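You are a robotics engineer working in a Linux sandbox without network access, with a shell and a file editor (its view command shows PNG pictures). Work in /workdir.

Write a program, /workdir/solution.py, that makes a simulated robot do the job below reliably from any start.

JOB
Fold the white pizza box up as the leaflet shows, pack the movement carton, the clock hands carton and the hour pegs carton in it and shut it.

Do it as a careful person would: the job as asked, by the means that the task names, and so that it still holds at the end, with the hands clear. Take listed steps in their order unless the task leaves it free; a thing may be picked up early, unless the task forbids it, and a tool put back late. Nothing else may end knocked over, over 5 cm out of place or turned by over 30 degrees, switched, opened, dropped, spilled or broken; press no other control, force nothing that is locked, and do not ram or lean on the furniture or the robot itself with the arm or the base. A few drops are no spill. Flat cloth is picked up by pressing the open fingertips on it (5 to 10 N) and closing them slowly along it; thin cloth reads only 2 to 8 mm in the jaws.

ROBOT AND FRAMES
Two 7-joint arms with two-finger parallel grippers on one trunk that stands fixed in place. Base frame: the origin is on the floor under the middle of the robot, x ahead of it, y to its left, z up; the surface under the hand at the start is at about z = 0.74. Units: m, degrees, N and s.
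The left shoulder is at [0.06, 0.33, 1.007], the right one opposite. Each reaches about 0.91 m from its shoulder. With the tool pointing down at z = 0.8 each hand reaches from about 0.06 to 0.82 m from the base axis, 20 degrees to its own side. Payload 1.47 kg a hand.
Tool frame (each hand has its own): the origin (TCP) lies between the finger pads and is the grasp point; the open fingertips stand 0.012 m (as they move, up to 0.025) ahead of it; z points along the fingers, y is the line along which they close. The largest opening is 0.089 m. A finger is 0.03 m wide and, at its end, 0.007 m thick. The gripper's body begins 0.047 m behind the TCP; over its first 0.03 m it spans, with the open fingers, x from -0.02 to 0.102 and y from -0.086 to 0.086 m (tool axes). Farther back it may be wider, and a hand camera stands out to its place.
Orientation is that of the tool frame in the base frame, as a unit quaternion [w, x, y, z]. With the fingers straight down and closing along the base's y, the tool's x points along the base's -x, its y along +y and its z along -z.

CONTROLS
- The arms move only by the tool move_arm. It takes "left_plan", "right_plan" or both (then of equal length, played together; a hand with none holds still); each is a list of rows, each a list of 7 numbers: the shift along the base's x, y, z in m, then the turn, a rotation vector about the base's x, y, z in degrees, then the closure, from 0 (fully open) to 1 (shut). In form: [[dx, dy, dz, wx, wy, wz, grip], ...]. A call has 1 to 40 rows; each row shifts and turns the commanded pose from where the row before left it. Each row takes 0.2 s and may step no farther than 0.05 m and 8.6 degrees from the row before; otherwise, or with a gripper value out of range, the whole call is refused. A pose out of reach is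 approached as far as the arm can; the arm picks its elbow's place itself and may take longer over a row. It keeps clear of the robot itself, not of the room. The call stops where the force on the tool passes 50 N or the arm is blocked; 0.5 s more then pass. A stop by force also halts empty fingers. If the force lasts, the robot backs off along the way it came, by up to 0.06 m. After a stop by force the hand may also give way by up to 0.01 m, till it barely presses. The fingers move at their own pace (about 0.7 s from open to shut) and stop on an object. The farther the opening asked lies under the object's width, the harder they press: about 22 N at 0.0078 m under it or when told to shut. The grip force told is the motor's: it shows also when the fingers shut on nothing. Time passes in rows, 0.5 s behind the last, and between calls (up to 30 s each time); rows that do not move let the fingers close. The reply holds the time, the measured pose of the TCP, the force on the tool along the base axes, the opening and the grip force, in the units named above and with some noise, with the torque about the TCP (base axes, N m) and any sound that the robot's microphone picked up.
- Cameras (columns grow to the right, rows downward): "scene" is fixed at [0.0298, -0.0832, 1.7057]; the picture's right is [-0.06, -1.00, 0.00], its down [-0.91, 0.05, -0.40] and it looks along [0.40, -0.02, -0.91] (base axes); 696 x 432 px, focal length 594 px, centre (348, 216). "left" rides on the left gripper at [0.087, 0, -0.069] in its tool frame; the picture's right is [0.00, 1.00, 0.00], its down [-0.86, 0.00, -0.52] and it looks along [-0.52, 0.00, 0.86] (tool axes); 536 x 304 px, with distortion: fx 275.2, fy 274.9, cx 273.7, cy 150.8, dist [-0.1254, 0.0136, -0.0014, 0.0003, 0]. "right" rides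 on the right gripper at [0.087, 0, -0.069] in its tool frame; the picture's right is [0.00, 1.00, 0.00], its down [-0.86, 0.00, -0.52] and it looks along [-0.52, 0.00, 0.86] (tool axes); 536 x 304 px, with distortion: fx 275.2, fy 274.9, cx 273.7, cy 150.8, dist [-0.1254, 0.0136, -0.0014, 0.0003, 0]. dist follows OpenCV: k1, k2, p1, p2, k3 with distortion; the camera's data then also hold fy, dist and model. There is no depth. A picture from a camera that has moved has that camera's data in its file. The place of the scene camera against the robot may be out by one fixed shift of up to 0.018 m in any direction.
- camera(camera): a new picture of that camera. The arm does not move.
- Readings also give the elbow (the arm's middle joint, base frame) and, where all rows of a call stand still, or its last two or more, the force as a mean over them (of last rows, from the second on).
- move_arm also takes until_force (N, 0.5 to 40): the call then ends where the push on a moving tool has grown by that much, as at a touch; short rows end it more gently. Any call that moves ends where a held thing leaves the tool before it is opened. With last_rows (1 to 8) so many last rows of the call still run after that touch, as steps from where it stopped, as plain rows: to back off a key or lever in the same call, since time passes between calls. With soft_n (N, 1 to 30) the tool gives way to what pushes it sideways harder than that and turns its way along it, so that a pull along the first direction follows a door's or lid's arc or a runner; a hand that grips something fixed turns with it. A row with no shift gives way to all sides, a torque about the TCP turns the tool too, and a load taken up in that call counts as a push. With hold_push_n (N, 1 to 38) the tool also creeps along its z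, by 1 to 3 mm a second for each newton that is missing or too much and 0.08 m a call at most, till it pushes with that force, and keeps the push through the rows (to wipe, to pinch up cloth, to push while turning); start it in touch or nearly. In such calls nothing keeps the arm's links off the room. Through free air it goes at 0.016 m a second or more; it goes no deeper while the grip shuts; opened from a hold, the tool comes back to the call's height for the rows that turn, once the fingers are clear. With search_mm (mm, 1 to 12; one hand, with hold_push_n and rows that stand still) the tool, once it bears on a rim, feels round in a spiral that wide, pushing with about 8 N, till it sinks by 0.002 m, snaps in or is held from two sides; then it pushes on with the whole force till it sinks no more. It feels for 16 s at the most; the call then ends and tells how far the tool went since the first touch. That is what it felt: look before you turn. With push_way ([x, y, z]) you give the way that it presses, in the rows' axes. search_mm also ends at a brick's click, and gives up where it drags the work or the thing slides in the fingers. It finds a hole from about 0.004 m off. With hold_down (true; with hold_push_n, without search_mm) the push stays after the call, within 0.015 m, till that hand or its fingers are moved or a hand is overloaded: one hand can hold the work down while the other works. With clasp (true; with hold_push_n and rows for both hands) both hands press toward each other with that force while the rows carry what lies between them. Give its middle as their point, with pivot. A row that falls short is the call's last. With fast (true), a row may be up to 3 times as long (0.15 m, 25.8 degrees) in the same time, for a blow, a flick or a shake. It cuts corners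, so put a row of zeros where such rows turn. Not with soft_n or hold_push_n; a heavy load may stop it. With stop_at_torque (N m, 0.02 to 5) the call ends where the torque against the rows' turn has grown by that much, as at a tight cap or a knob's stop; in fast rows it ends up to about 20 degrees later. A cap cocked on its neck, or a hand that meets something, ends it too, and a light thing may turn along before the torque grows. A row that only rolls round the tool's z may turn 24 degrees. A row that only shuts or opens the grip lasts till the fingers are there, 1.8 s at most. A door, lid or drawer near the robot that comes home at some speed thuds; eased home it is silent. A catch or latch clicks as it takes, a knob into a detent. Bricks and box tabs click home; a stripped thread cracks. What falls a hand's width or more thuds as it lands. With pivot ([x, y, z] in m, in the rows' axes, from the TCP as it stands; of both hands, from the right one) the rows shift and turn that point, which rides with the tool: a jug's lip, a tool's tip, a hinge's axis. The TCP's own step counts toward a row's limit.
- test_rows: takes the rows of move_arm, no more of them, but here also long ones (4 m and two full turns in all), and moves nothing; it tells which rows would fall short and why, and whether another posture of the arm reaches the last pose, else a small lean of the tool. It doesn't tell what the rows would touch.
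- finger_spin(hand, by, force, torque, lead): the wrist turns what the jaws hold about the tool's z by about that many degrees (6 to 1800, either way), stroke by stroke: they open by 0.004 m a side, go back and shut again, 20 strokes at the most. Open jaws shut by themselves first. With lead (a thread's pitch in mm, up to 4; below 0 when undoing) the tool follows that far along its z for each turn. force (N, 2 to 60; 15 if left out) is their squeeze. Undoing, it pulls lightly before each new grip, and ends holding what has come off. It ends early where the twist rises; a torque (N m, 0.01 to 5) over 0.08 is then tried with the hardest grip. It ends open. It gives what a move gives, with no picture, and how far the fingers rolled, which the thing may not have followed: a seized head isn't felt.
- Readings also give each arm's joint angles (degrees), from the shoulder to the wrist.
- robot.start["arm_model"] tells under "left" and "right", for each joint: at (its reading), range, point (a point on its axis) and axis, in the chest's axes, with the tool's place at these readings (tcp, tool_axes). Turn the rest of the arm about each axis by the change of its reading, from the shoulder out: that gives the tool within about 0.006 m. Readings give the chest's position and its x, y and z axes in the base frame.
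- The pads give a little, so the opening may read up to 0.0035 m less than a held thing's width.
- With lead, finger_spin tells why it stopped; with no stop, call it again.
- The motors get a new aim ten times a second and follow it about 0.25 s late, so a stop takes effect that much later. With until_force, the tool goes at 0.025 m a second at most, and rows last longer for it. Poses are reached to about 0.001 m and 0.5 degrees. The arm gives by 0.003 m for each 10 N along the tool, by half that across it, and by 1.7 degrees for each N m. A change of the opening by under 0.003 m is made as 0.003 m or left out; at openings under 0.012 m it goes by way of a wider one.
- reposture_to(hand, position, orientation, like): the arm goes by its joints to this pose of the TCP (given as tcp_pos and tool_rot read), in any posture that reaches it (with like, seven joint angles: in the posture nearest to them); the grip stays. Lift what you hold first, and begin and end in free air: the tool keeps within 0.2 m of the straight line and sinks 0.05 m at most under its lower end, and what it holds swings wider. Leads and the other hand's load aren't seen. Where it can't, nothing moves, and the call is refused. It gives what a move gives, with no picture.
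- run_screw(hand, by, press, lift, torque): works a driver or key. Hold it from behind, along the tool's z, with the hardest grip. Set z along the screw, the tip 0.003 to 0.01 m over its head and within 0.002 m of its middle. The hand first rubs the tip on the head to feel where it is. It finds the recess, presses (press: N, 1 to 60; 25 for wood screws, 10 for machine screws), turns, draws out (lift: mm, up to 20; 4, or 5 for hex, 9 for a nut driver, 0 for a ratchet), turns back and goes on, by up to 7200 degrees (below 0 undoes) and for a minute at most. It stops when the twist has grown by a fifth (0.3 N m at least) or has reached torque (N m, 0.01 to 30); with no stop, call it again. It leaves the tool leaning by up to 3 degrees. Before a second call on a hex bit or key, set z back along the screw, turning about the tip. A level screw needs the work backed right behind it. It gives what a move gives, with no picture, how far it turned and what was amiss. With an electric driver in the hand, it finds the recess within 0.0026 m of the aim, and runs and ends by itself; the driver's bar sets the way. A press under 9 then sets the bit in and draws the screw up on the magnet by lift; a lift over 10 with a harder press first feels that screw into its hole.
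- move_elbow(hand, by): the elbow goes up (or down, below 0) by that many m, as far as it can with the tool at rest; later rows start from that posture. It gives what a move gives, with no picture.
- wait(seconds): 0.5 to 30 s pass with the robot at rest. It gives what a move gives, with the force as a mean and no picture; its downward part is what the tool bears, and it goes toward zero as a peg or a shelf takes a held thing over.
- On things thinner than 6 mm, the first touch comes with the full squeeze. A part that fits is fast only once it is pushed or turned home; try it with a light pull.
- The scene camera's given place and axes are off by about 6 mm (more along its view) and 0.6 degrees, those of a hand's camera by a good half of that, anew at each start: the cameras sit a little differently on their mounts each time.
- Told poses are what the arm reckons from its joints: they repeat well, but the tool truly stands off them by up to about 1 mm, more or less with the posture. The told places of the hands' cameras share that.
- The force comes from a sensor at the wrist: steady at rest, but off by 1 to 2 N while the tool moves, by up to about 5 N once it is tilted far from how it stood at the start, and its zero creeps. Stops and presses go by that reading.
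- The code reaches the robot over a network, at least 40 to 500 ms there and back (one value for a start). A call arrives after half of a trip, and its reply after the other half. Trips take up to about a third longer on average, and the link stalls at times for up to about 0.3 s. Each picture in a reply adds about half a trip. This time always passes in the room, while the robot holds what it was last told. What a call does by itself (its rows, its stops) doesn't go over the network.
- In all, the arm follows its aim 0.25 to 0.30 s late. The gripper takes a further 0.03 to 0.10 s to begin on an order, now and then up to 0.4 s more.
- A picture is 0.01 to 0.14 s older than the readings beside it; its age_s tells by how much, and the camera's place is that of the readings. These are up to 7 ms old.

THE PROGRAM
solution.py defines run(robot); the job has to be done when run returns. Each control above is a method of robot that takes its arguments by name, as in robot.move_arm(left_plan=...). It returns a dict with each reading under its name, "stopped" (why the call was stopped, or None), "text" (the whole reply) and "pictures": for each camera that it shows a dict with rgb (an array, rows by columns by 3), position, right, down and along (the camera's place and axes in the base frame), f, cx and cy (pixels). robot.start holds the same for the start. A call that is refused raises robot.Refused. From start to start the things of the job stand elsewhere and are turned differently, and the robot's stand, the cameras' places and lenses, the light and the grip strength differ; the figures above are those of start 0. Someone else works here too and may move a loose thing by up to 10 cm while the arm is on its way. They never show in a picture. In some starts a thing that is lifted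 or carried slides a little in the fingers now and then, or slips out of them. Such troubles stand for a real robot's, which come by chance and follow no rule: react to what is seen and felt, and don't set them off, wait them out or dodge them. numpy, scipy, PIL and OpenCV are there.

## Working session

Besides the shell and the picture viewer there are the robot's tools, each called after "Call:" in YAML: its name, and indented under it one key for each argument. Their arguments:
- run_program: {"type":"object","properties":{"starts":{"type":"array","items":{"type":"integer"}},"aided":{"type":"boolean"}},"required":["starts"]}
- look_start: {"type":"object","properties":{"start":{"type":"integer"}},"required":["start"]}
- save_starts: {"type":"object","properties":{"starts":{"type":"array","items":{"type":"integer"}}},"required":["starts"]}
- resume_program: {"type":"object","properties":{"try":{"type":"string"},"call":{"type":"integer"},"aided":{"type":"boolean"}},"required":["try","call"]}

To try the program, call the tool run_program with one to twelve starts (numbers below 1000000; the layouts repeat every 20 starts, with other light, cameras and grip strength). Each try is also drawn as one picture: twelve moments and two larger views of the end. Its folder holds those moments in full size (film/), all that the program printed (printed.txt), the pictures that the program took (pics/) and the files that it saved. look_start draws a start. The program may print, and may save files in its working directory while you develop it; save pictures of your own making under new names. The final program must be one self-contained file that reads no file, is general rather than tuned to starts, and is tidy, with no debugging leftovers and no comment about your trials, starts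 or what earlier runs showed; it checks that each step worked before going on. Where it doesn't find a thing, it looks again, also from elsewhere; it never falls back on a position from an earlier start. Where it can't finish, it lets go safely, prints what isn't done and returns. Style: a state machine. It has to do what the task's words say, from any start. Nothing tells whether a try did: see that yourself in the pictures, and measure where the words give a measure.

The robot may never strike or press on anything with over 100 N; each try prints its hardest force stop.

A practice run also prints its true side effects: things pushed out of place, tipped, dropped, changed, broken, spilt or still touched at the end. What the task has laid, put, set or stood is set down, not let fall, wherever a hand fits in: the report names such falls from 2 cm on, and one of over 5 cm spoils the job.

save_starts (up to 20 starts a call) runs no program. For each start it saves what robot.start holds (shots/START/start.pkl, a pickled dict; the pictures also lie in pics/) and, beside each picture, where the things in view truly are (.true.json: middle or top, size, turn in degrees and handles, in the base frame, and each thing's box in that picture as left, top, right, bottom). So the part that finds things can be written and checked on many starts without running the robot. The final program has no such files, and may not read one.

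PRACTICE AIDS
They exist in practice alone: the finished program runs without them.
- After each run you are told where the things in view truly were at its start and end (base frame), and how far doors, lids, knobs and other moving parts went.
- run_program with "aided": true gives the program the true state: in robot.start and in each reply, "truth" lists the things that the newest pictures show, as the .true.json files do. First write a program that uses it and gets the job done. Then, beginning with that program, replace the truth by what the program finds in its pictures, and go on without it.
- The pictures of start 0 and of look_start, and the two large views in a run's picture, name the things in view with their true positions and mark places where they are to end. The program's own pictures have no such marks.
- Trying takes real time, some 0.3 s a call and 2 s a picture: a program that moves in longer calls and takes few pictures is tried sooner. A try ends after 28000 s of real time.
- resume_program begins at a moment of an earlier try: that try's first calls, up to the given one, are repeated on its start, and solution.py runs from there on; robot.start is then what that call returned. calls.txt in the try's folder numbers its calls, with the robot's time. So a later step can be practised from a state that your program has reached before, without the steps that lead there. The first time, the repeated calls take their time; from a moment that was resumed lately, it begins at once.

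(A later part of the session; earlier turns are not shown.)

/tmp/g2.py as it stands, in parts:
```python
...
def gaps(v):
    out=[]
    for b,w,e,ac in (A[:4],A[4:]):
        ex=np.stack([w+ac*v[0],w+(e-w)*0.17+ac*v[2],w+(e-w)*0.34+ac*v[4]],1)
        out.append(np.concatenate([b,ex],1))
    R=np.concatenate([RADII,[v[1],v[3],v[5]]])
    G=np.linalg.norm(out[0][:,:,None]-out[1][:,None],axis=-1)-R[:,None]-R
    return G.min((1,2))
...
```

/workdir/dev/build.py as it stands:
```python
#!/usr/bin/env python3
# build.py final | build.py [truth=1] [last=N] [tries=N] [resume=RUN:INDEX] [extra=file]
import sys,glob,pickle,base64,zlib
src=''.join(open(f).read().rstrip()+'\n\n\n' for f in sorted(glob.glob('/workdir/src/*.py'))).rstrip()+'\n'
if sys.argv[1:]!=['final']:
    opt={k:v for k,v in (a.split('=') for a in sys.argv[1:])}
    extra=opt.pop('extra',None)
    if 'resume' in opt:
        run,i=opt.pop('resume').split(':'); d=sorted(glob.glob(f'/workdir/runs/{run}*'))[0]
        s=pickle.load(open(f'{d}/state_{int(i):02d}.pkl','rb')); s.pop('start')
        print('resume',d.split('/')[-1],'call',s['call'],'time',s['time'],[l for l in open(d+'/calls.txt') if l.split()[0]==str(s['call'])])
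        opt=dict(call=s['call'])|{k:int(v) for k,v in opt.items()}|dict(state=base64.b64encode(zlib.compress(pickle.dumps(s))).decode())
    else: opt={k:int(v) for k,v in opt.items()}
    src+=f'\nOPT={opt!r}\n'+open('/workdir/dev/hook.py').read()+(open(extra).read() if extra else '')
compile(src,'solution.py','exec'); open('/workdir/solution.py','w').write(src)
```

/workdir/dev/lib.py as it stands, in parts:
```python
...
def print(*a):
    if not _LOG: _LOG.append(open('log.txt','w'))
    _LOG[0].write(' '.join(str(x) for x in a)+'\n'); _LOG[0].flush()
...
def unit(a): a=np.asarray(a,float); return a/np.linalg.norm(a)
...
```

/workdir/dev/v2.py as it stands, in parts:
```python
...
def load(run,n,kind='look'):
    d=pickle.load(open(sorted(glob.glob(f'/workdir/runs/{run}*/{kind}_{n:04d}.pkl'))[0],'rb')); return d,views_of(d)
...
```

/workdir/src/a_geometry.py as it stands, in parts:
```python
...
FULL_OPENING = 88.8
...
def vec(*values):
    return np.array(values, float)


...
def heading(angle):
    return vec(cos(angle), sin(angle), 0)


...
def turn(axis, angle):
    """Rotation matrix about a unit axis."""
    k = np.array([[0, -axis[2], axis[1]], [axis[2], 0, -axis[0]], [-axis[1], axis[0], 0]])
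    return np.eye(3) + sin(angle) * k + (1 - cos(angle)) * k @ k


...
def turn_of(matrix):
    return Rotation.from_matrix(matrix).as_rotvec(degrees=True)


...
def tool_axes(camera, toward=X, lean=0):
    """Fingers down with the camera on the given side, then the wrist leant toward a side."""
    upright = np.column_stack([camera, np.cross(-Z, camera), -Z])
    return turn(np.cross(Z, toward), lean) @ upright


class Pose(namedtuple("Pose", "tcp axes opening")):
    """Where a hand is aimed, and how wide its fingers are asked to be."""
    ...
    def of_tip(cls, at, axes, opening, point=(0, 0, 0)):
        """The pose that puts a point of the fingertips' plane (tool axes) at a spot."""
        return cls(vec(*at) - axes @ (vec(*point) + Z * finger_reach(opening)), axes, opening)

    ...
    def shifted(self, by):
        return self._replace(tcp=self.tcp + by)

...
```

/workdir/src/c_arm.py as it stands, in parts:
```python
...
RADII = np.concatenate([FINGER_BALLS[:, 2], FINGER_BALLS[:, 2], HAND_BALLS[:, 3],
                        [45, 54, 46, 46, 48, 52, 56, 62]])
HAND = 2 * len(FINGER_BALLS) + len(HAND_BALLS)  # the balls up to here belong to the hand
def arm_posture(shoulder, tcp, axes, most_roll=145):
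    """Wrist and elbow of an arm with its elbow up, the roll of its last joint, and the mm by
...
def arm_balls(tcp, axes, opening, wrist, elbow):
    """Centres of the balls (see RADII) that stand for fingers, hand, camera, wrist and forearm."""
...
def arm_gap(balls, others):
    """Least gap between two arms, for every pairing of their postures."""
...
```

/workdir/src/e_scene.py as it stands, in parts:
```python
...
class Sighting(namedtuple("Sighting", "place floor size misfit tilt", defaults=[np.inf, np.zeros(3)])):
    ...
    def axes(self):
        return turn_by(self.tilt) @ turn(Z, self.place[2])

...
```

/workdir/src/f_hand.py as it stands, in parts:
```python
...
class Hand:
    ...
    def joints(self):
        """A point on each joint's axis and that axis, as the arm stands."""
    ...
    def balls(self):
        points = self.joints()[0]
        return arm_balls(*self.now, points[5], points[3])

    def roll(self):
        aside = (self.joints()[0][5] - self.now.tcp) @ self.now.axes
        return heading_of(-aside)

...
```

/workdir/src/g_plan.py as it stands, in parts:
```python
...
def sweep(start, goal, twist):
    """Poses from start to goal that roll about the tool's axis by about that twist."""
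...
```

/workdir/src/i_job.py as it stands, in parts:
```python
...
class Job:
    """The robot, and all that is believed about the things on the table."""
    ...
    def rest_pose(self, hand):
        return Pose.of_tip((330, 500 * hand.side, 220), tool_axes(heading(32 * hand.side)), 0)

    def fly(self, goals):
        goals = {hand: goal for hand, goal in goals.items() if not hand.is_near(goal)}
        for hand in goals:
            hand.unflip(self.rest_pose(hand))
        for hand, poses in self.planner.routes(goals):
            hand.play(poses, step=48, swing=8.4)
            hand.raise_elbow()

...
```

Call:
resume_program:
  try: "114_start336"
  call: 359

```text
start 336: the program ran to its end; ended at 660 s after 1 calls; force stops 0; side effects: none; picture: runs/115_start336/film.png
truly, at the start (base frame, m): white pizza box middle [0.485, -0.228, 0.741], turned 163.0 degrees; movement carton middle [0.592, 0.081, 0.763], turned 86.0 degrees; white pizza box inside top [0.484, -0.23, 0.743], turned 163.0 degrees; clock hands carton middle [0.508, 0.088, 0.76], turned 86.0 degrees; hour pegs carton middle [0.433, 0.093, 0.761], turned 86.0 degrees; order goods board middle [0.513, 0.087, 0.746], turned 86.0 degrees; white pizza box right side middle [0.369, -0.193, 0.741], turned to 0.0 degrees (shut 90.0, open 0.0); white pizza box right back ear middle [0.335, -0.304, 0.741], turned to 0.0 degrees (shut 90.0, open 0.0); white pizza box back wall middle [0.451, -0.34, 0.741], turned to -0.0 degrees (shut 90.0, open 0.0); green cloth middle [0.582, 0.379, 0.757], its own corners [[0.541, 0.494, 0.741], [0.57, 0.403, 0.74], [0.698, 0.283, 0.741], [0.517, 0.343, 0.741]], 25% lying open; white pizza box right front ear middle [0.403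, -0.081, 0.741], turned to -0.0 degrees (shut 90.0, open 0.0); white pizza box front wall middle [0.518, -0.117, 0.741], turned to -0.0 degrees (shut 90.0, open 0.0); white pizza box right lid wing middle [0.311, -0.417, 0.741], turned to 0.0 degrees (shut 90.0, open 0.0); white pizza box inner wall middle [0.534, -0.064, 0.741], turned to 0.0 degrees (shut 90.0, open 0.0); white pizza box lid middle [0.418, -0.446, 0.741], turned to 0.0 degrees (shut 90.0, open 0.0); white pizza box wall top middle [0.527, -0.09, 0.741], turned to -0.0 degrees (shut 90.0, open 0.0)
truly, at the end (base frame, m): white pizza box middle [0.463, -0.201, 0.742], turned 179.0 degrees; movement carton middle [0.592, 0.081, 0.763], turned 86.0 degrees; white pizza box inside top [0.463, -0.202, 0.743], turned 179.0 degrees; clock hands carton middle [0.508, 0.088, 0.76], turned 86.0 degrees; hour pegs carton middle [0.433, 0.093, 0.761], turned 86.0 degrees; white pizza box right back ear middle [0.393, -0.289, 0.766], turned to 87.6 degrees (shut 90.0, open 0.0); white pizza box left lid wing middle [0.552, -0.432, 0.761], turned to 90.6 degrees (shut 90.0, open 0.0); white pizza box right lid wing middle [0.37, -0.43, 0.76], turned to 96.7 degrees (shut 90.0, open 0.0); white pizza box right side middle [0.367, -0.199, 0.766], turned to 90.1 degrees (shut 90.0, open 0.0); white pizza box back wall middle [0.462, -0.317, 0.742], turned to -0.0 degrees (shut 90.0, open 0.0); white pizza box lid middle [0.46, -0.428, 0.741], turned to 0.0 degrees (shut 90.0, open 0.0); white pizza box left back ear middle [0.531, -0.291, 0.766], turned to 86.8 degrees (shut 90.0, open 0.0); white pizza box lid flap middle [0.459, -0.534, 0.742], turned to 0.0 degrees (shut 90.0, open 0.0); white pizza box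 right front ear middle [0.397, -0.111, 0.766], turned to 89.6 degrees (shut 90.0, open 0.0); white pizza box wall top middle [0.464, -0.112, 0.79], turned to 93.9 degrees (shut 90.0, open 0.0); white pizza box inner wall middle [0.464, -0.116, 0.766], turned to 85.2 degrees (shut 90.0, open 0.0)
truly, parts that move: white pizza box right side turns from 90 (shut) to 0 (open) degrees: 0 at the start, 0 to 152.2 on the way, 90.1 at the end; white pizza box right back ear turns from 90 (shut) to 0 (open) degrees: 0 at the start, -50.6 to 154.6 on the way, 87.6 at the end; white pizza box back wall turns from 90 (shut) to 0 (open) degrees: -0 at the start, -0.1 to -0 on the way, -0 at the end; white pizza box right front ear turns from 90 (shut) to 0 (open) degrees: -0 at the start, -50.7 to 151.9 on the way, 89.6 at the end; white pizza box front wall turns from 90 (shut) to 0 (open) degrees: -0 at the start, -0 to 90.5 on the way, 89.4 at the end; white pizza box right lid wing turns from 90 (shut) to 0 (open) degrees: 0 at the start, 0 to 165.2 on the way, 96.7 at the end; white pizza box inner wall turns from 90 (shut) to 0 (open) degrees: 0 at the start, 0 to 110.4 on the way, 85.2 at the end; white pizza box lid turns from 90 (shut) to 0 (open) degrees: 0 at the start, 0 to 0.1 on the way, 0 at the end
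start gap 170.0 9 7 model gap [[170.]]
   left [ 423.2 -380.3    4.2] z [ 51. -32. -80.] x [-50. -86.   2.] [ 66.4  63.5  -0.4  63.8 -44.6  28.5 -18.4] elbow [174.1  68.8 350.8] [156.8  60.  344.8] roll -18.74422617961989 (np.float64(-55.738538794362704), np.float64(36.11940034373379))
   right [ 598.7 -451.   124.4] z [  -1.   -0. -100.] x [  0. 100.  -0.] [ -18.2   20.4    6.4  103.8   -3.1   56.3 -100.3] elbow [ 204.7 -371.2  523.4] [ 207.  -362.4  523.5] roll 100.65253714923251 (np.float64(102.36567586258278), np.float64(85.26864827483445))
planned [[112.4]]
the left hand fell short in row 7 (row 7: the arm would meet the other arm; short by 0.013 m and 0.0 degrees)
after gap 114.0 12 21 model gap [[110.]]
   left [ 357.3 -336.7  110.5] z [ 50. -29. -82.] x [-50. -86.  -0.] [ 68.9  39.5   2.1  86.6 -44.7  34.  -16.5] elbow [139.3 118.1 459.7] [120.6 108.9 456.3] roll -16.277101962768167 (np.float64(-51.3678391959041), np.float64(96.31975201943897))
   right [ 599.2 -451.5  124.3] z [  -1.   -1. -100.] x [  1. 100.  -1.] [ -18.2   20.4    6.4  103.8   -3.1   56.2 -100.3] elbow [ 204.7 -371.2  523.4] [ 207.1 -362.4  523.4] roll 100.59424325277094 (np.float64(102.21789196877191), np.float64(85.56421606245618))
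```

```bash
cd /workdir/dev; export OMP_NUM_THREADS=1 OPENBLAS_NUM_THREADS=1; grep -n "arm_balls\|RADII" ../src/*.py | cut -c1-170; for f in 069_start2 071_start11 079_start31 083_start25 099_start80; do grep -h "other arm" ../runs/$f/printed.txt | head -2 | cut -c1-200; done; cat > t336.py <<'E'
from v2 import *
LS,RS=vec(60,330,267),vec(60,-330,267)
z=unit(vec(50,-29,-82)); x=unit(vec(-50,-86,0)); x=unit(x-z*(x@z)); A=np.column_stack([x,np.cross(z,x),z])
p=Pose.of_tip((357.3,-336.7,110.5),A,0)
w,e,_,_=arm_posture(LS,*p[:2]); B=arm_balls(*p,w,e)
RE=vec(204.7,-371.2,523.4)
for s in np.linspace(0,1,6):
    q=RS+s*(RE-RS); g=np.linalg.norm(B-q,axis=1)-RADII; print(round(s,1),q,g.argmin(),g.min().round())
print(B[HAND-3:],np.linalg.norm((B-RS)[:,:2],axis=1)-65-RADII)
E
python3 t336.py; cat plan.py | head -60
```

```text
../src/c_arm.py:8:RADII = np.concatenate([FINGER_BALLS[:, 2], FINGER_BALLS[:, 2], HAND_BALLS[:, 3],
../src/c_arm.py:35:def arm_balls(tcp, axes, opening, wrist, elbow):
../src/c_arm.py:36:    """Centres of the balls (see RADII) that stand for fingers, hand, camera, wrist and forearm."""
../src/c_arm.py:43:    shares = np.linspace(0, 1, len(RADII) - HAND - 1)[:, None]
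../src/c_arm.py:52:    gaps = np.sqrt(squares.clip(0)).reshape(-1, len(RADII), len(b) // len(RADII), len(RADII))
../src/c_arm.py:53:    return (gaps - RADII[:, None, None] - RADII).min((1, 3))
../src/f_hand.py:58:        return arm_balls(*self.now, points[5], points[3])
../src/f_hand.py:210:        balls = np.vstack([np.column_stack([hand.balls(), RADII]) for hand in self.job.hands])
../src/g_plan.py:40:        self.shunned.append((hand, arm_balls(*pose, pose.tcp, pose.tcp)[:HAND]))
../src/g_plan.py:50:        balls = arm_balls(tcps, axes, np.broadcast_to(openings, slack.shape), wrist, elbow)
../src/g_plan.py:52:        gaps = [np.where(np.arange(len(RADII)) < HAND, gap, 1e3) for gap in gaps]
../src/g_plan.py:59:        return np.minimum(slack + 20 * passing, (np.minimum.reduce(gaps) - RADII).min(-1)), balls
../src/g_plan.py:65:        return min(slack.min(), (self.job.around.room(arm_balls(tcps, axes, openings, wrist, elbow))[0] - RADII).min())
../src/g_plan.py:84:                held_balls = held_balls.reshape(len(options), -1, len(RADII), 3)
../src/g_plan.py:169:                    state[hand] = (goal, roll, arm_balls(*goal, wrist, elbow))
../src/i_job.py:132:        balls = arm_balls(*pose, pose.tcp, pose.tcp)[:HAND]
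../src/i_job.py:134:        return all((box.distance(balls) - RADII[:HAND]).min() > 8 for box in boxes)
turn in the near front ear: the left hand fell short in row 14 (row 14: the arm would meet the other arm; short by 0.008 m and 0.0 degrees)
backing off: the left hand fell short in row 3 (row 3: the arm would meet the other arm; short by 0.015 m and 0.0 degrees)
raise the near side: the left hand fell short in row 4 (row 4: the arm would meet the other arm; short by 0.004 m and 0.0 degrees)
backing off: the left hand fell short in row 1 (row 1: the arm would meet the other arm; short by 0.013 m and 0.0 degrees)
raise the near side: the left hand fell short in row 2 (row 2: the arm would meet the other arm; short by 0.017 m and 3.0 degrees)
raise the near side: the left hand fell short in row 10 (row 10: the arm would meet the other arm; short by 0.005 m and 7.0 degrees)
turn in the far front ear: the left hand fell short in row 21 (row 21: the arm would meet the other arm; short by 0.008 m and 5.0 degrees)
turn in the far front ear: the left hand fell short in row 2 (row 2: the arm would meet the other arm; short by 0.007 m and 6.0 degrees)
turn in the near front ear: the left hand fell short in row 14 (row 14: the arm would meet the other arm; short by 0.009 m and 0.0 degrees)
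0.0 [  60. -330.  267.] 12 142.0
0.2 [  88.9 -338.2  318.3] 12 111.0
0.4 [ 117.9 -346.5  369.6] 12 99.0
0.6 [ 146.8 -354.7  420.8] 12 110.0
0.8 [ 175.8 -363.   472.1] 12 140.0
1.0 [ 204.7 -371.2  523.4] 12 182.0
[[ 228.  -261.7  322.5]
 [ 260.1 -384.4  195.8]
 [ 257.7 -342.5  228.5]
 [ 245.7 -171.9  316.2]
 [ 204.  -192.8  298.1]
 [ 190.2 -142.5  324.6]
 [ 176.3  -92.2  351.1]
 [ 162.4  -41.9  377.6]
 [ 148.6    8.4  404.1]
 [ 134.7   58.7  430.5]
 [ 120.9  109.1  457. ]] [208.5 195.1 181.6 157.1 214.2 203.6 195.5 195.2 119.9 156.6 112.4  91.3  68.4 112.3 109.1 133.9  79.9 117.3 153.7 192.8 232.8 274.9 316.3]
# offline planner test on layouts built from the saved truth
import sys,glob,pickle,json,time
for f in sorted(glob.glob('/workdir/src/*.py')): exec(open(f).read())
np.set_printoptions(precision=0,suppress=True,linewidth=200)
class Stop(Exception): pass
class R: pass
def describe(c):
    if c is None: return '-'
    p=c.poses[-1]; z=p.axes[:,2]
    return f"{c.hand.name[0]} cam{math.degrees(math.atan2(p.axes[1,0],p.axes[0,0])):.0f} lean{math.degrees(math.acos(min(1,-z[2]))):.0f}@{math.degrees(math.atan2(-z[1],-z[0])):.0f} {p.tip().round()[:2]}"
EDGES=json.load(open('/workdir/dev/edges.json'))
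def layout(n):
    r=R(); r.start=pickle.load(open(f'/workdir/shots/{n}/start.pkl','rb')); job=Job(r); T={}
    for f in glob.glob(f'/workdir/shots/{n}/pics/*.true.json'):
        for t in json.load(open(f))['things']: T[t['name']]=t
    x,y,yaw=json.load(open('/workdir/dev/poses.json'))[str(n)]; job.box=Box((x*1000,y*1000,yaw))
    a=job.around=Surroundings.__new__(Surroundings); L=T.get('box folding leaflet',dict(centre=[(EDGES[str(n)]+390+96)/1000,y-0.04,0],yaw=-95)); ly=L['yaw']+90
    a.leaflet=vec(*(vec(*L['centre'])*1000-96.5*heading(ly))[:2],ly); a.edge=EDGES[str(n)]
    outs=[to_world((*(vec(*t['centre'])*1000)[:2],t['yaw']),rectangle(-t['size'][0]*500-4,t['size'][0]*500+4,t['size'][1]*500+4)) for k,t in T.items() if 'size' in t and 'centre' in t and 'pizza' not in k and 'leaflet' not in k]
    a.free=CELL*(cv2.distanceTransform(1-stencil(outs,MAP_POINTS.shape[:2]),cv2.DIST_L2,5)-0.5)
    for c in CARTONS:
        if c.name not in T: print('missing',c.name)
        if c.name in T: t=T[c.name]; job.cartons[c.name]=Sighting(vec(*(vec(*t['centre'])*1000)[:2],t['yaw']),12,c.size,0)
    return job
AFTER={1:{'near side':90},2:{'far side':90},3:{'near front ear':90},4:{'far front ear':90},5:{'near back ear':90},6:{'far back ear':90},7:strip_guesses()[1],8:{'near wing':95},9:{'far wing':95},10:{'flap':53},14:{'back wall':34}}
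def arrange(self,works,holds,*a,**k):
    t=time.time(); p=self.planner.best(works,holds,*a,**k); self.last=p; self.moved=p.place is not self.box.place; self.dt=time.time()-t
    self.box=self.box.but(place=p.place); raise Stop
Job.arrange=arrange
if __name__=='__main__':
  verbose='-v' in sys.argv
  for n in [int(a) for a in sys.argv[1:] if a!='-v'] or range(20):
    job=layout(n); job.tries=1; line=f'{n:2d} e{job.around.edge:.0f} {job.box.place}'; tt=0
    for i,s in enumerate(STATES[1:],1):
        try: s.step(job,*s.arguments)
        except Stop: pass
        except AttributeError: line+=' ?'; continue
        p=job.last; tt=max(tt,job.dt)
        line+=f" {p.place if job.moved else ''}{p.work.hand.name[0] if p.work else '-'}{p.margin:.0f}"
        if verbose: print(s.name,f'{p.margin:.0f}',p.place,describe(p.work),'|',describe(p.hold),f'{job.dt:.1f}s')
        job.box=job.box.but(AFTER.get(i,{}))
        if 'pack' in s.name: job.packed.append(p.work.detail.carton.name); line+=p.work.detail.carton.name[0]+str(int(p.work.detail.width))
    print(line,f'{tt:.1f}s',flush=True)
```

```bash
cd /workdir/dev; cat > x_gap2.py <<'E'

def run(robot):
    job=Job(robot); L,R=job.hands; rng=np.random.default_rng(1); out=[]
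    job.fly({L: Pose.of_tip((420,60,220),tool_axes(heading(-40)),0), R: job.rest_pose(R)})
    def rnd(hand,tip):
        for _ in range(300):
            p=Pose.of_tip(tip,tool_axes(heading(rng.uniform(0,360)),heading(rng.uniform(0,360)),rng.choice([0,12,24,35,35])),0)
            if arm_posture(hand.shoulder,*p[:2])[3]>10: return p
        return p
    def rows(hand,poses):
        last=hand.now; r=[]
        for p in poses:
            r.append([*map(float,[*(p.tcp-last.tcp)/1000,*turn_of(p.axes@last.axes.T),1-p.opening/FULL_OPENING])]); last=p
        return r
    def go(hand,p):
        s=sweep(hand.now,p,hand.roll()-arm_posture(hand.shoulder,*p[:2])[2]); return [s[len(s)//4],s[len(s)//2],s[3*len(s)//4],p]
    B=lambda h,p: arm_balls(*p,*arm_posture(h.shoulder,*p[:2])[:2])
    for tip in [None,(600,-450,150),(700,-330,150),(560,-560,150),(680,-480,150)]:
        if tip: job.fly({R:Pose.of_tip(tip,tool_axes(heading(0)),0)})
        pts=R.joints()[0]; up=R.shoulder+np.linspace(0,1,11)[:,None]*(pts[3]-R.shoulder); n=0; rb=R.balls()
        G=lambda p: (np.linalg.norm(B(L,p)[:,None]-up,axis=-1)-RADII[:,None]).min()
        for _ in range(1500):
            if n>=22: break
            l=rnd(L,vec(rng.uniform(330,460),rng.uniform(-420,-180),rng.choice([5,60,125,125,200])))
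            w=unit((B(L,l)[12]-up[5])*(1,1,0.3)); w=turn(Z,rng.uniform(-30,30))@w
            ds=np.arange(200,-250,-6); g=np.array([G(l.shifted(w*d)) for d in ds])
            if g[0]<165 or g.min()>40: continue
            d0,d1=ds[np.argmax(g<160)],ds[np.argmax(g<40)]
            path=[l.shifted(w*d) for d in np.linspace(d0,d1,34)]
            if min(arm_posture(L.shoulder,*p[:2])[3] for p in path)<0 or min(arm_gap(B(L,p),rb)[0,0] for p in path[:24:3])<35: continue
            lp=go(L,path[0])+path[1:]
            try: rep=robot.test_rows(left_plan=rows(L,lp))
            except robot.Refused as e: print('refused',e); continue
            if len(out)<2: print(rep['text'][:500])
            out.append(([tuple(p) for p in lp],pts,rb,rep['text'])); n+=1
    pickle.dump(out,open('gaps.pkl','wb')); print(len(out))
E
cd ..; python3 dev/build.py extra=dev/x_gap2.py
```

```text
(no output)
```

Call:
run_program:
  starts: [16]

```text
start 16: the program ran to its end; ended at 35 s after 117 calls; force stops 0; side effects: none; picture: runs/116_start16/film.png
truly, at the start (base frame, m): white pizza box middle [0.485, -0.228, 0.741], turned 163.0 degrees; movement carton middle [0.592, 0.081, 0.763], turned 86.0 degrees; white pizza box inside top [0.484, -0.23, 0.743], turned 163.0 degrees; clock hands carton middle [0.508, 0.088, 0.76], turned 86.0 degrees; hour pegs carton middle [0.433, 0.093, 0.761], turned 86.0 degrees; white pizza box right side middle [0.369, -0.193, 0.741], turned to 0.0 degrees (shut 90.0, open 0.0); order goods board middle [0.513, 0.087, 0.746], turned 86.0 degrees; white pizza box right front ear middle [0.403, -0.081, 0.741], turned to -0.0 degrees (shut 90.0, open 0.0); white pizza box front wall middle [0.518, -0.117, 0.741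], turned to -0.0 degrees (shut 90.0, open 0.0); white pizza box wall top middle [0.527, -0.09, 0.741], turned to -0.0 degrees (shut 90.0, open 0.0); white pizza box right back ear middle [0.335, -0.304, 0.741], turned to 0.0 degrees (shut 90.0, open 0.0); white pizza box inner wall middle [0.534, -0.064, 0.741], turned to 0.0 degrees (shut 90.0, open 0.0); white pizza box back wall middle [0.451, -0.34, 0.741], turned to -0.0 degrees (shut 90.0, open 0.0); white pizza box left side middle [0.601, -0.264, 0.741], turned to 0.0 degrees (shut 90.0, open 0.0); white pizza box left front ear middle [0.635, -0.151, 0.741], turned to -0.0 degrees (shut 90.0, open 0.0); white pizza box left back ear middle [0.567, -0.374, 0.741], turned to 0.0 degrees (shut 90.0, open 0.0)
truly, at the end (base frame, m): white pizza box middle [0.485, -0.228, 0.741], turned 163.0 degrees; movement carton middle [0.592, 0.081, 0.763], turned 86.0 degrees; white pizza box inside top [0.484, -0.23, 0.743], turned 163.0 degrees; clock hands carton middle [0.508, 0.088, 0.76], turned 86.0 degrees; hour pegs carton middle [0.433, 0.093, 0.761], turned 86.0 degrees; white pizza box left back ear middle [0.567, -0.374, 0.741], turned to 0.0 degrees (shut 90.0, open 0.0); white pizza box left lid wing middle [0.524, -0.481, 0.741], turned to 0.0 degrees (shut 90.0, open 0.0); order goods board middle [0.513, 0.087, 0.746], turned 86.0 degrees; white pizza box right front ear middle [0.403, -0.081, 0.741], turned to -0.0 degrees (shut 90.0, open 0.0); white pizza box left side middle [0.601, -0.264, 0.741], turned to 0.0 degrees (shut 90.0, open 0.0); white pizza box inner wall middle [0.534, -0.064, 0.741], turned to 0.0 degrees (shut 90.0, open 0.0); box folding leaflet middle [0.8, -0.217, 0.873],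 turned -101.0 degrees; white pizza box wall top middle [0.527, -0.09, 0.741], turned to -0.0 degrees (shut 90.0, open 0.0); white pizza box lid middle [0.418, -0.446, 0.741], turned to 0.0 degrees (shut 90.0, open 0.0); white pizza box front wall middle [0.518, -0.117, 0.741], turned to -0.0 degrees (shut 90.0, open 0.0); white pizza box back wall middle [0.451, -0.34, 0.741], turned to -0.0 degrees (shut 90.0, open 0.0)
truly, parts that move: white pizza box right side turns from 90 (shut) to 0 (open) degrees: 0 at the start, 0 to 0 on the way, 0 at the end; white pizza box right front ear turns from 90 (shut) to 0 (open) degrees: -0 at the start, -0 to -0 on the way, -0 at the end; white pizza box front wall turns from 90 (shut) to 0 (open) degrees: -0 at the start, -0 to -0 on the way, -0 at the end; white pizza box wall top turns from 90 (shut) to 0 (open) degrees: -0 at the start, -0 to -0 on the way, -0 at the end; white pizza box right back ear turns from 90 (shut) to 0 (open) degrees: 0 at the start, 0 to 0 on the way, 0 at the end; white pizza box inner wall turns from 90 (shut) to 0 (open) degrees: 0 at the start, 0 to 0 on the way, 0 at the end; white pizza box back wall turns from 90 (shut) to 0 (open) degrees: -0 at the start, -0 to -0 on the way, -0 at the end; white pizza box left side turns from 90 (shut) to 0 (open) degrees: 0 at the start, 0 to 0 on the way, 0 at the end
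left hand would fall short: row 31, 32, 33, 34, 35, 36, 37 (row 31: the arm would meet the other arm; short by 0.006 m and 0.0 degrees; no clear posture reaches the last pose from here)
left hand would fall short: row 31, 32, 33, 34, 35, 36, 37 (row 31: the arm would meet the other arm; short by 0.005 m and 0.0 degrees; no clear posture reaches the last pose from here)
110
```

```bash
cd /workdir/dev; export OMP_NUM_THREADS=1 OPENBLAS_NUM_THREADS=1; cat > t336.py <<'E'
from v2 import *
LS,RS=vec(60,330,267),vec(60,-330,267)
B=lambda p: arm_balls(*p,*arm_posture(LS,*p[:2])[:2])
out=pickle.load(open('/workdir/runs/116_start16/gaps.pkl','rb')); rows=[]
for lp,pts,rb,text in out:
    m=re.search(r"\(row (\d+): ([^;]*)",text)
    up=RS+np.linspace(0,1,11)[:,None]*(pts[3]-RS)
    k=int(m.group(1))-1 if m else len(lp)-1
    b=B(Pose(*lp[k])); g=np.linalg.norm(b[:,None]-up,axis=-1)-RADII[:,None]; i,j=np.unravel_index(g.argmin(),g.shape)
    rows.append((m.group(2)[:32] if m else 'none',k,round(g.min()),int(i),int(j),round(arm_gap(b,rb)[0,0])))
for r in sorted(rows,key=lambda r:(r[0],r[3],r[2])): print(r[0][-12:],*r[1:],end=' | ')
E
python3 t336.py
```

```text
none 36 36 12 6 33 | none 36 39 12 6 35 | none 36 39 12 6 35 | none 36 39 12 3 127 | none 36 37 13 3 14 | none 36 40 13 4 62 | none 36 39 16 6 34 | he other arm 33 46 8 3 56 | he other arm 30 60 8 0 80 | he other arm 30 64 8 0 49 | he other arm 28 64 8 0 80 | he other arm 21 88 8 0 130 | he other arm 21 90 8 0 127 | he other arm 20 95 8 3 141 | he other arm 25 78 10 0 78 | he other arm 32 51 11 6 35 | he other arm 36 38 12 6 43 | he other arm 35 40 12 6 31 | he other arm 35 41 12 6 49 | he other arm 35 42 12 6 42 | he other arm 34 42 12 6 38 | he other arm 35 43 12 5 48 | he other arm 34 43 12 3 129 | he other arm 35 43 12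 6 44 | he other arm 34 43 12 7 27 | he other arm 33 45 12 3 128 | he other arm 34 45 12 6 43 | he other arm 33 46 12 5 63 | he other arm 33 46 12 3 128 | he other arm 33 51 12 6 56 | he other arm 33 51 12 5 57 | he other arm 32 53 12 6 44 | he other arm 31 55 12 6 42 | he other arm 30 56 12 4 100 | he other arm 30 56 12 6 45 | he other arm 30 57 12 6 45 | he other arm 30 58 12 6 55 | he other arm 30 59 12 5 75 | he other arm 29 60 12 5 71 | he other arm 30 60 12 3 137 | he other arm 29 61 12 3 128 | he other arm 29 63 12 7 33 | he other arm 28 64 12 5 80 | he other arm 28 65 12 4 92 | he other arm 28 66 12 3 126 | he other arm 28 66 12 6 59 | he other arm 28 67 12 4 43 | he other arm 27 67 12 2 167 | he other arm 28 67 12 6 53 | he other arm 26 70 12 4 108 | he other arm 26 71 12 3 133 | he other arm 26 71 12 5 77 | he other arm 27 71 12 6 67 | he other arm 25 71 12 6 65 | he other arm 26 72 12 0 131 | he other arm 25 73 12 2 158 | he other arm 26 73 12 4 88 | he other arm 25 73 12 5 85 | he other arm 26 75 12 5 71 | he other arm 25 75 12 3 138 | he other arm 24 75 12 6 65 | he other arm 25 76 12 5 88 | he other arm 24 77 12 3 139 | he other arm 24 78 12 4 97 | he other arm 24 79 12 2 115 | he other arm 26 79 12 0 142 | he other arm 24 79 12 4 98 | he other arm 24 79 12 3 139 | he other arm 24 80 12 2 91 | he other arm 23 82 12 6 70 | he other arm 24 83 12 0 61 | he other arm 21 83 12 5 83 | he other arm 23 84 12 3 147 | he other arm 23 85 12 2 156 | he other arm 24 87 12 5 86 | he other arm 22 87 12 4 108 | he other arm 22 89 12 4 107 | he other arm 21 89 12 4 103 | he other arm 22 89 12 5 90 | he other arm 21 91 12 2 103 | he other arm 21 93 12 2 128 | he other arm 21 93 12 3 153 | he other arm 21 94 12 0 176 | he other arm 19 96 12 0 132 | he other arm 19 97 12 1 197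 | he other arm 19 100 12 4 117 | he other arm 16 106 12 2 184 | he other arm 17 107 12 2 173 | he other arm 32 49 13 3 58 | he other arm 30 55 13 0 66 | he other arm 28 55 13 1 34 | he other arm 30 57 13 0 128 | he other arm 30 57 13 1 131 | he other arm 30 58 13 0 136 | he other arm 30 58 13 0 70 | he other arm 29 61 13 0 54 | he other arm 27 66 13 0 83 | he other arm 26 69 13 0 134 | he other arm 25 70 13 0 67 | he other arm 30 70 13 1 89 | he other arm 17 107 13 1 138 | he other arm 13 111 13 2 121 | he other arm 34 46 14 5 51 | he other arm 26 84 14 5 70 | he other arm 14 117 14 0 165 | he other arm 36 40 16 5 54 | he other arm 33 48 16 0 158 | he other arm 28 62 16 1 153 | he other arm 24 79 16 3 64 | he robot's b 30 60 12 5 81 | 
```

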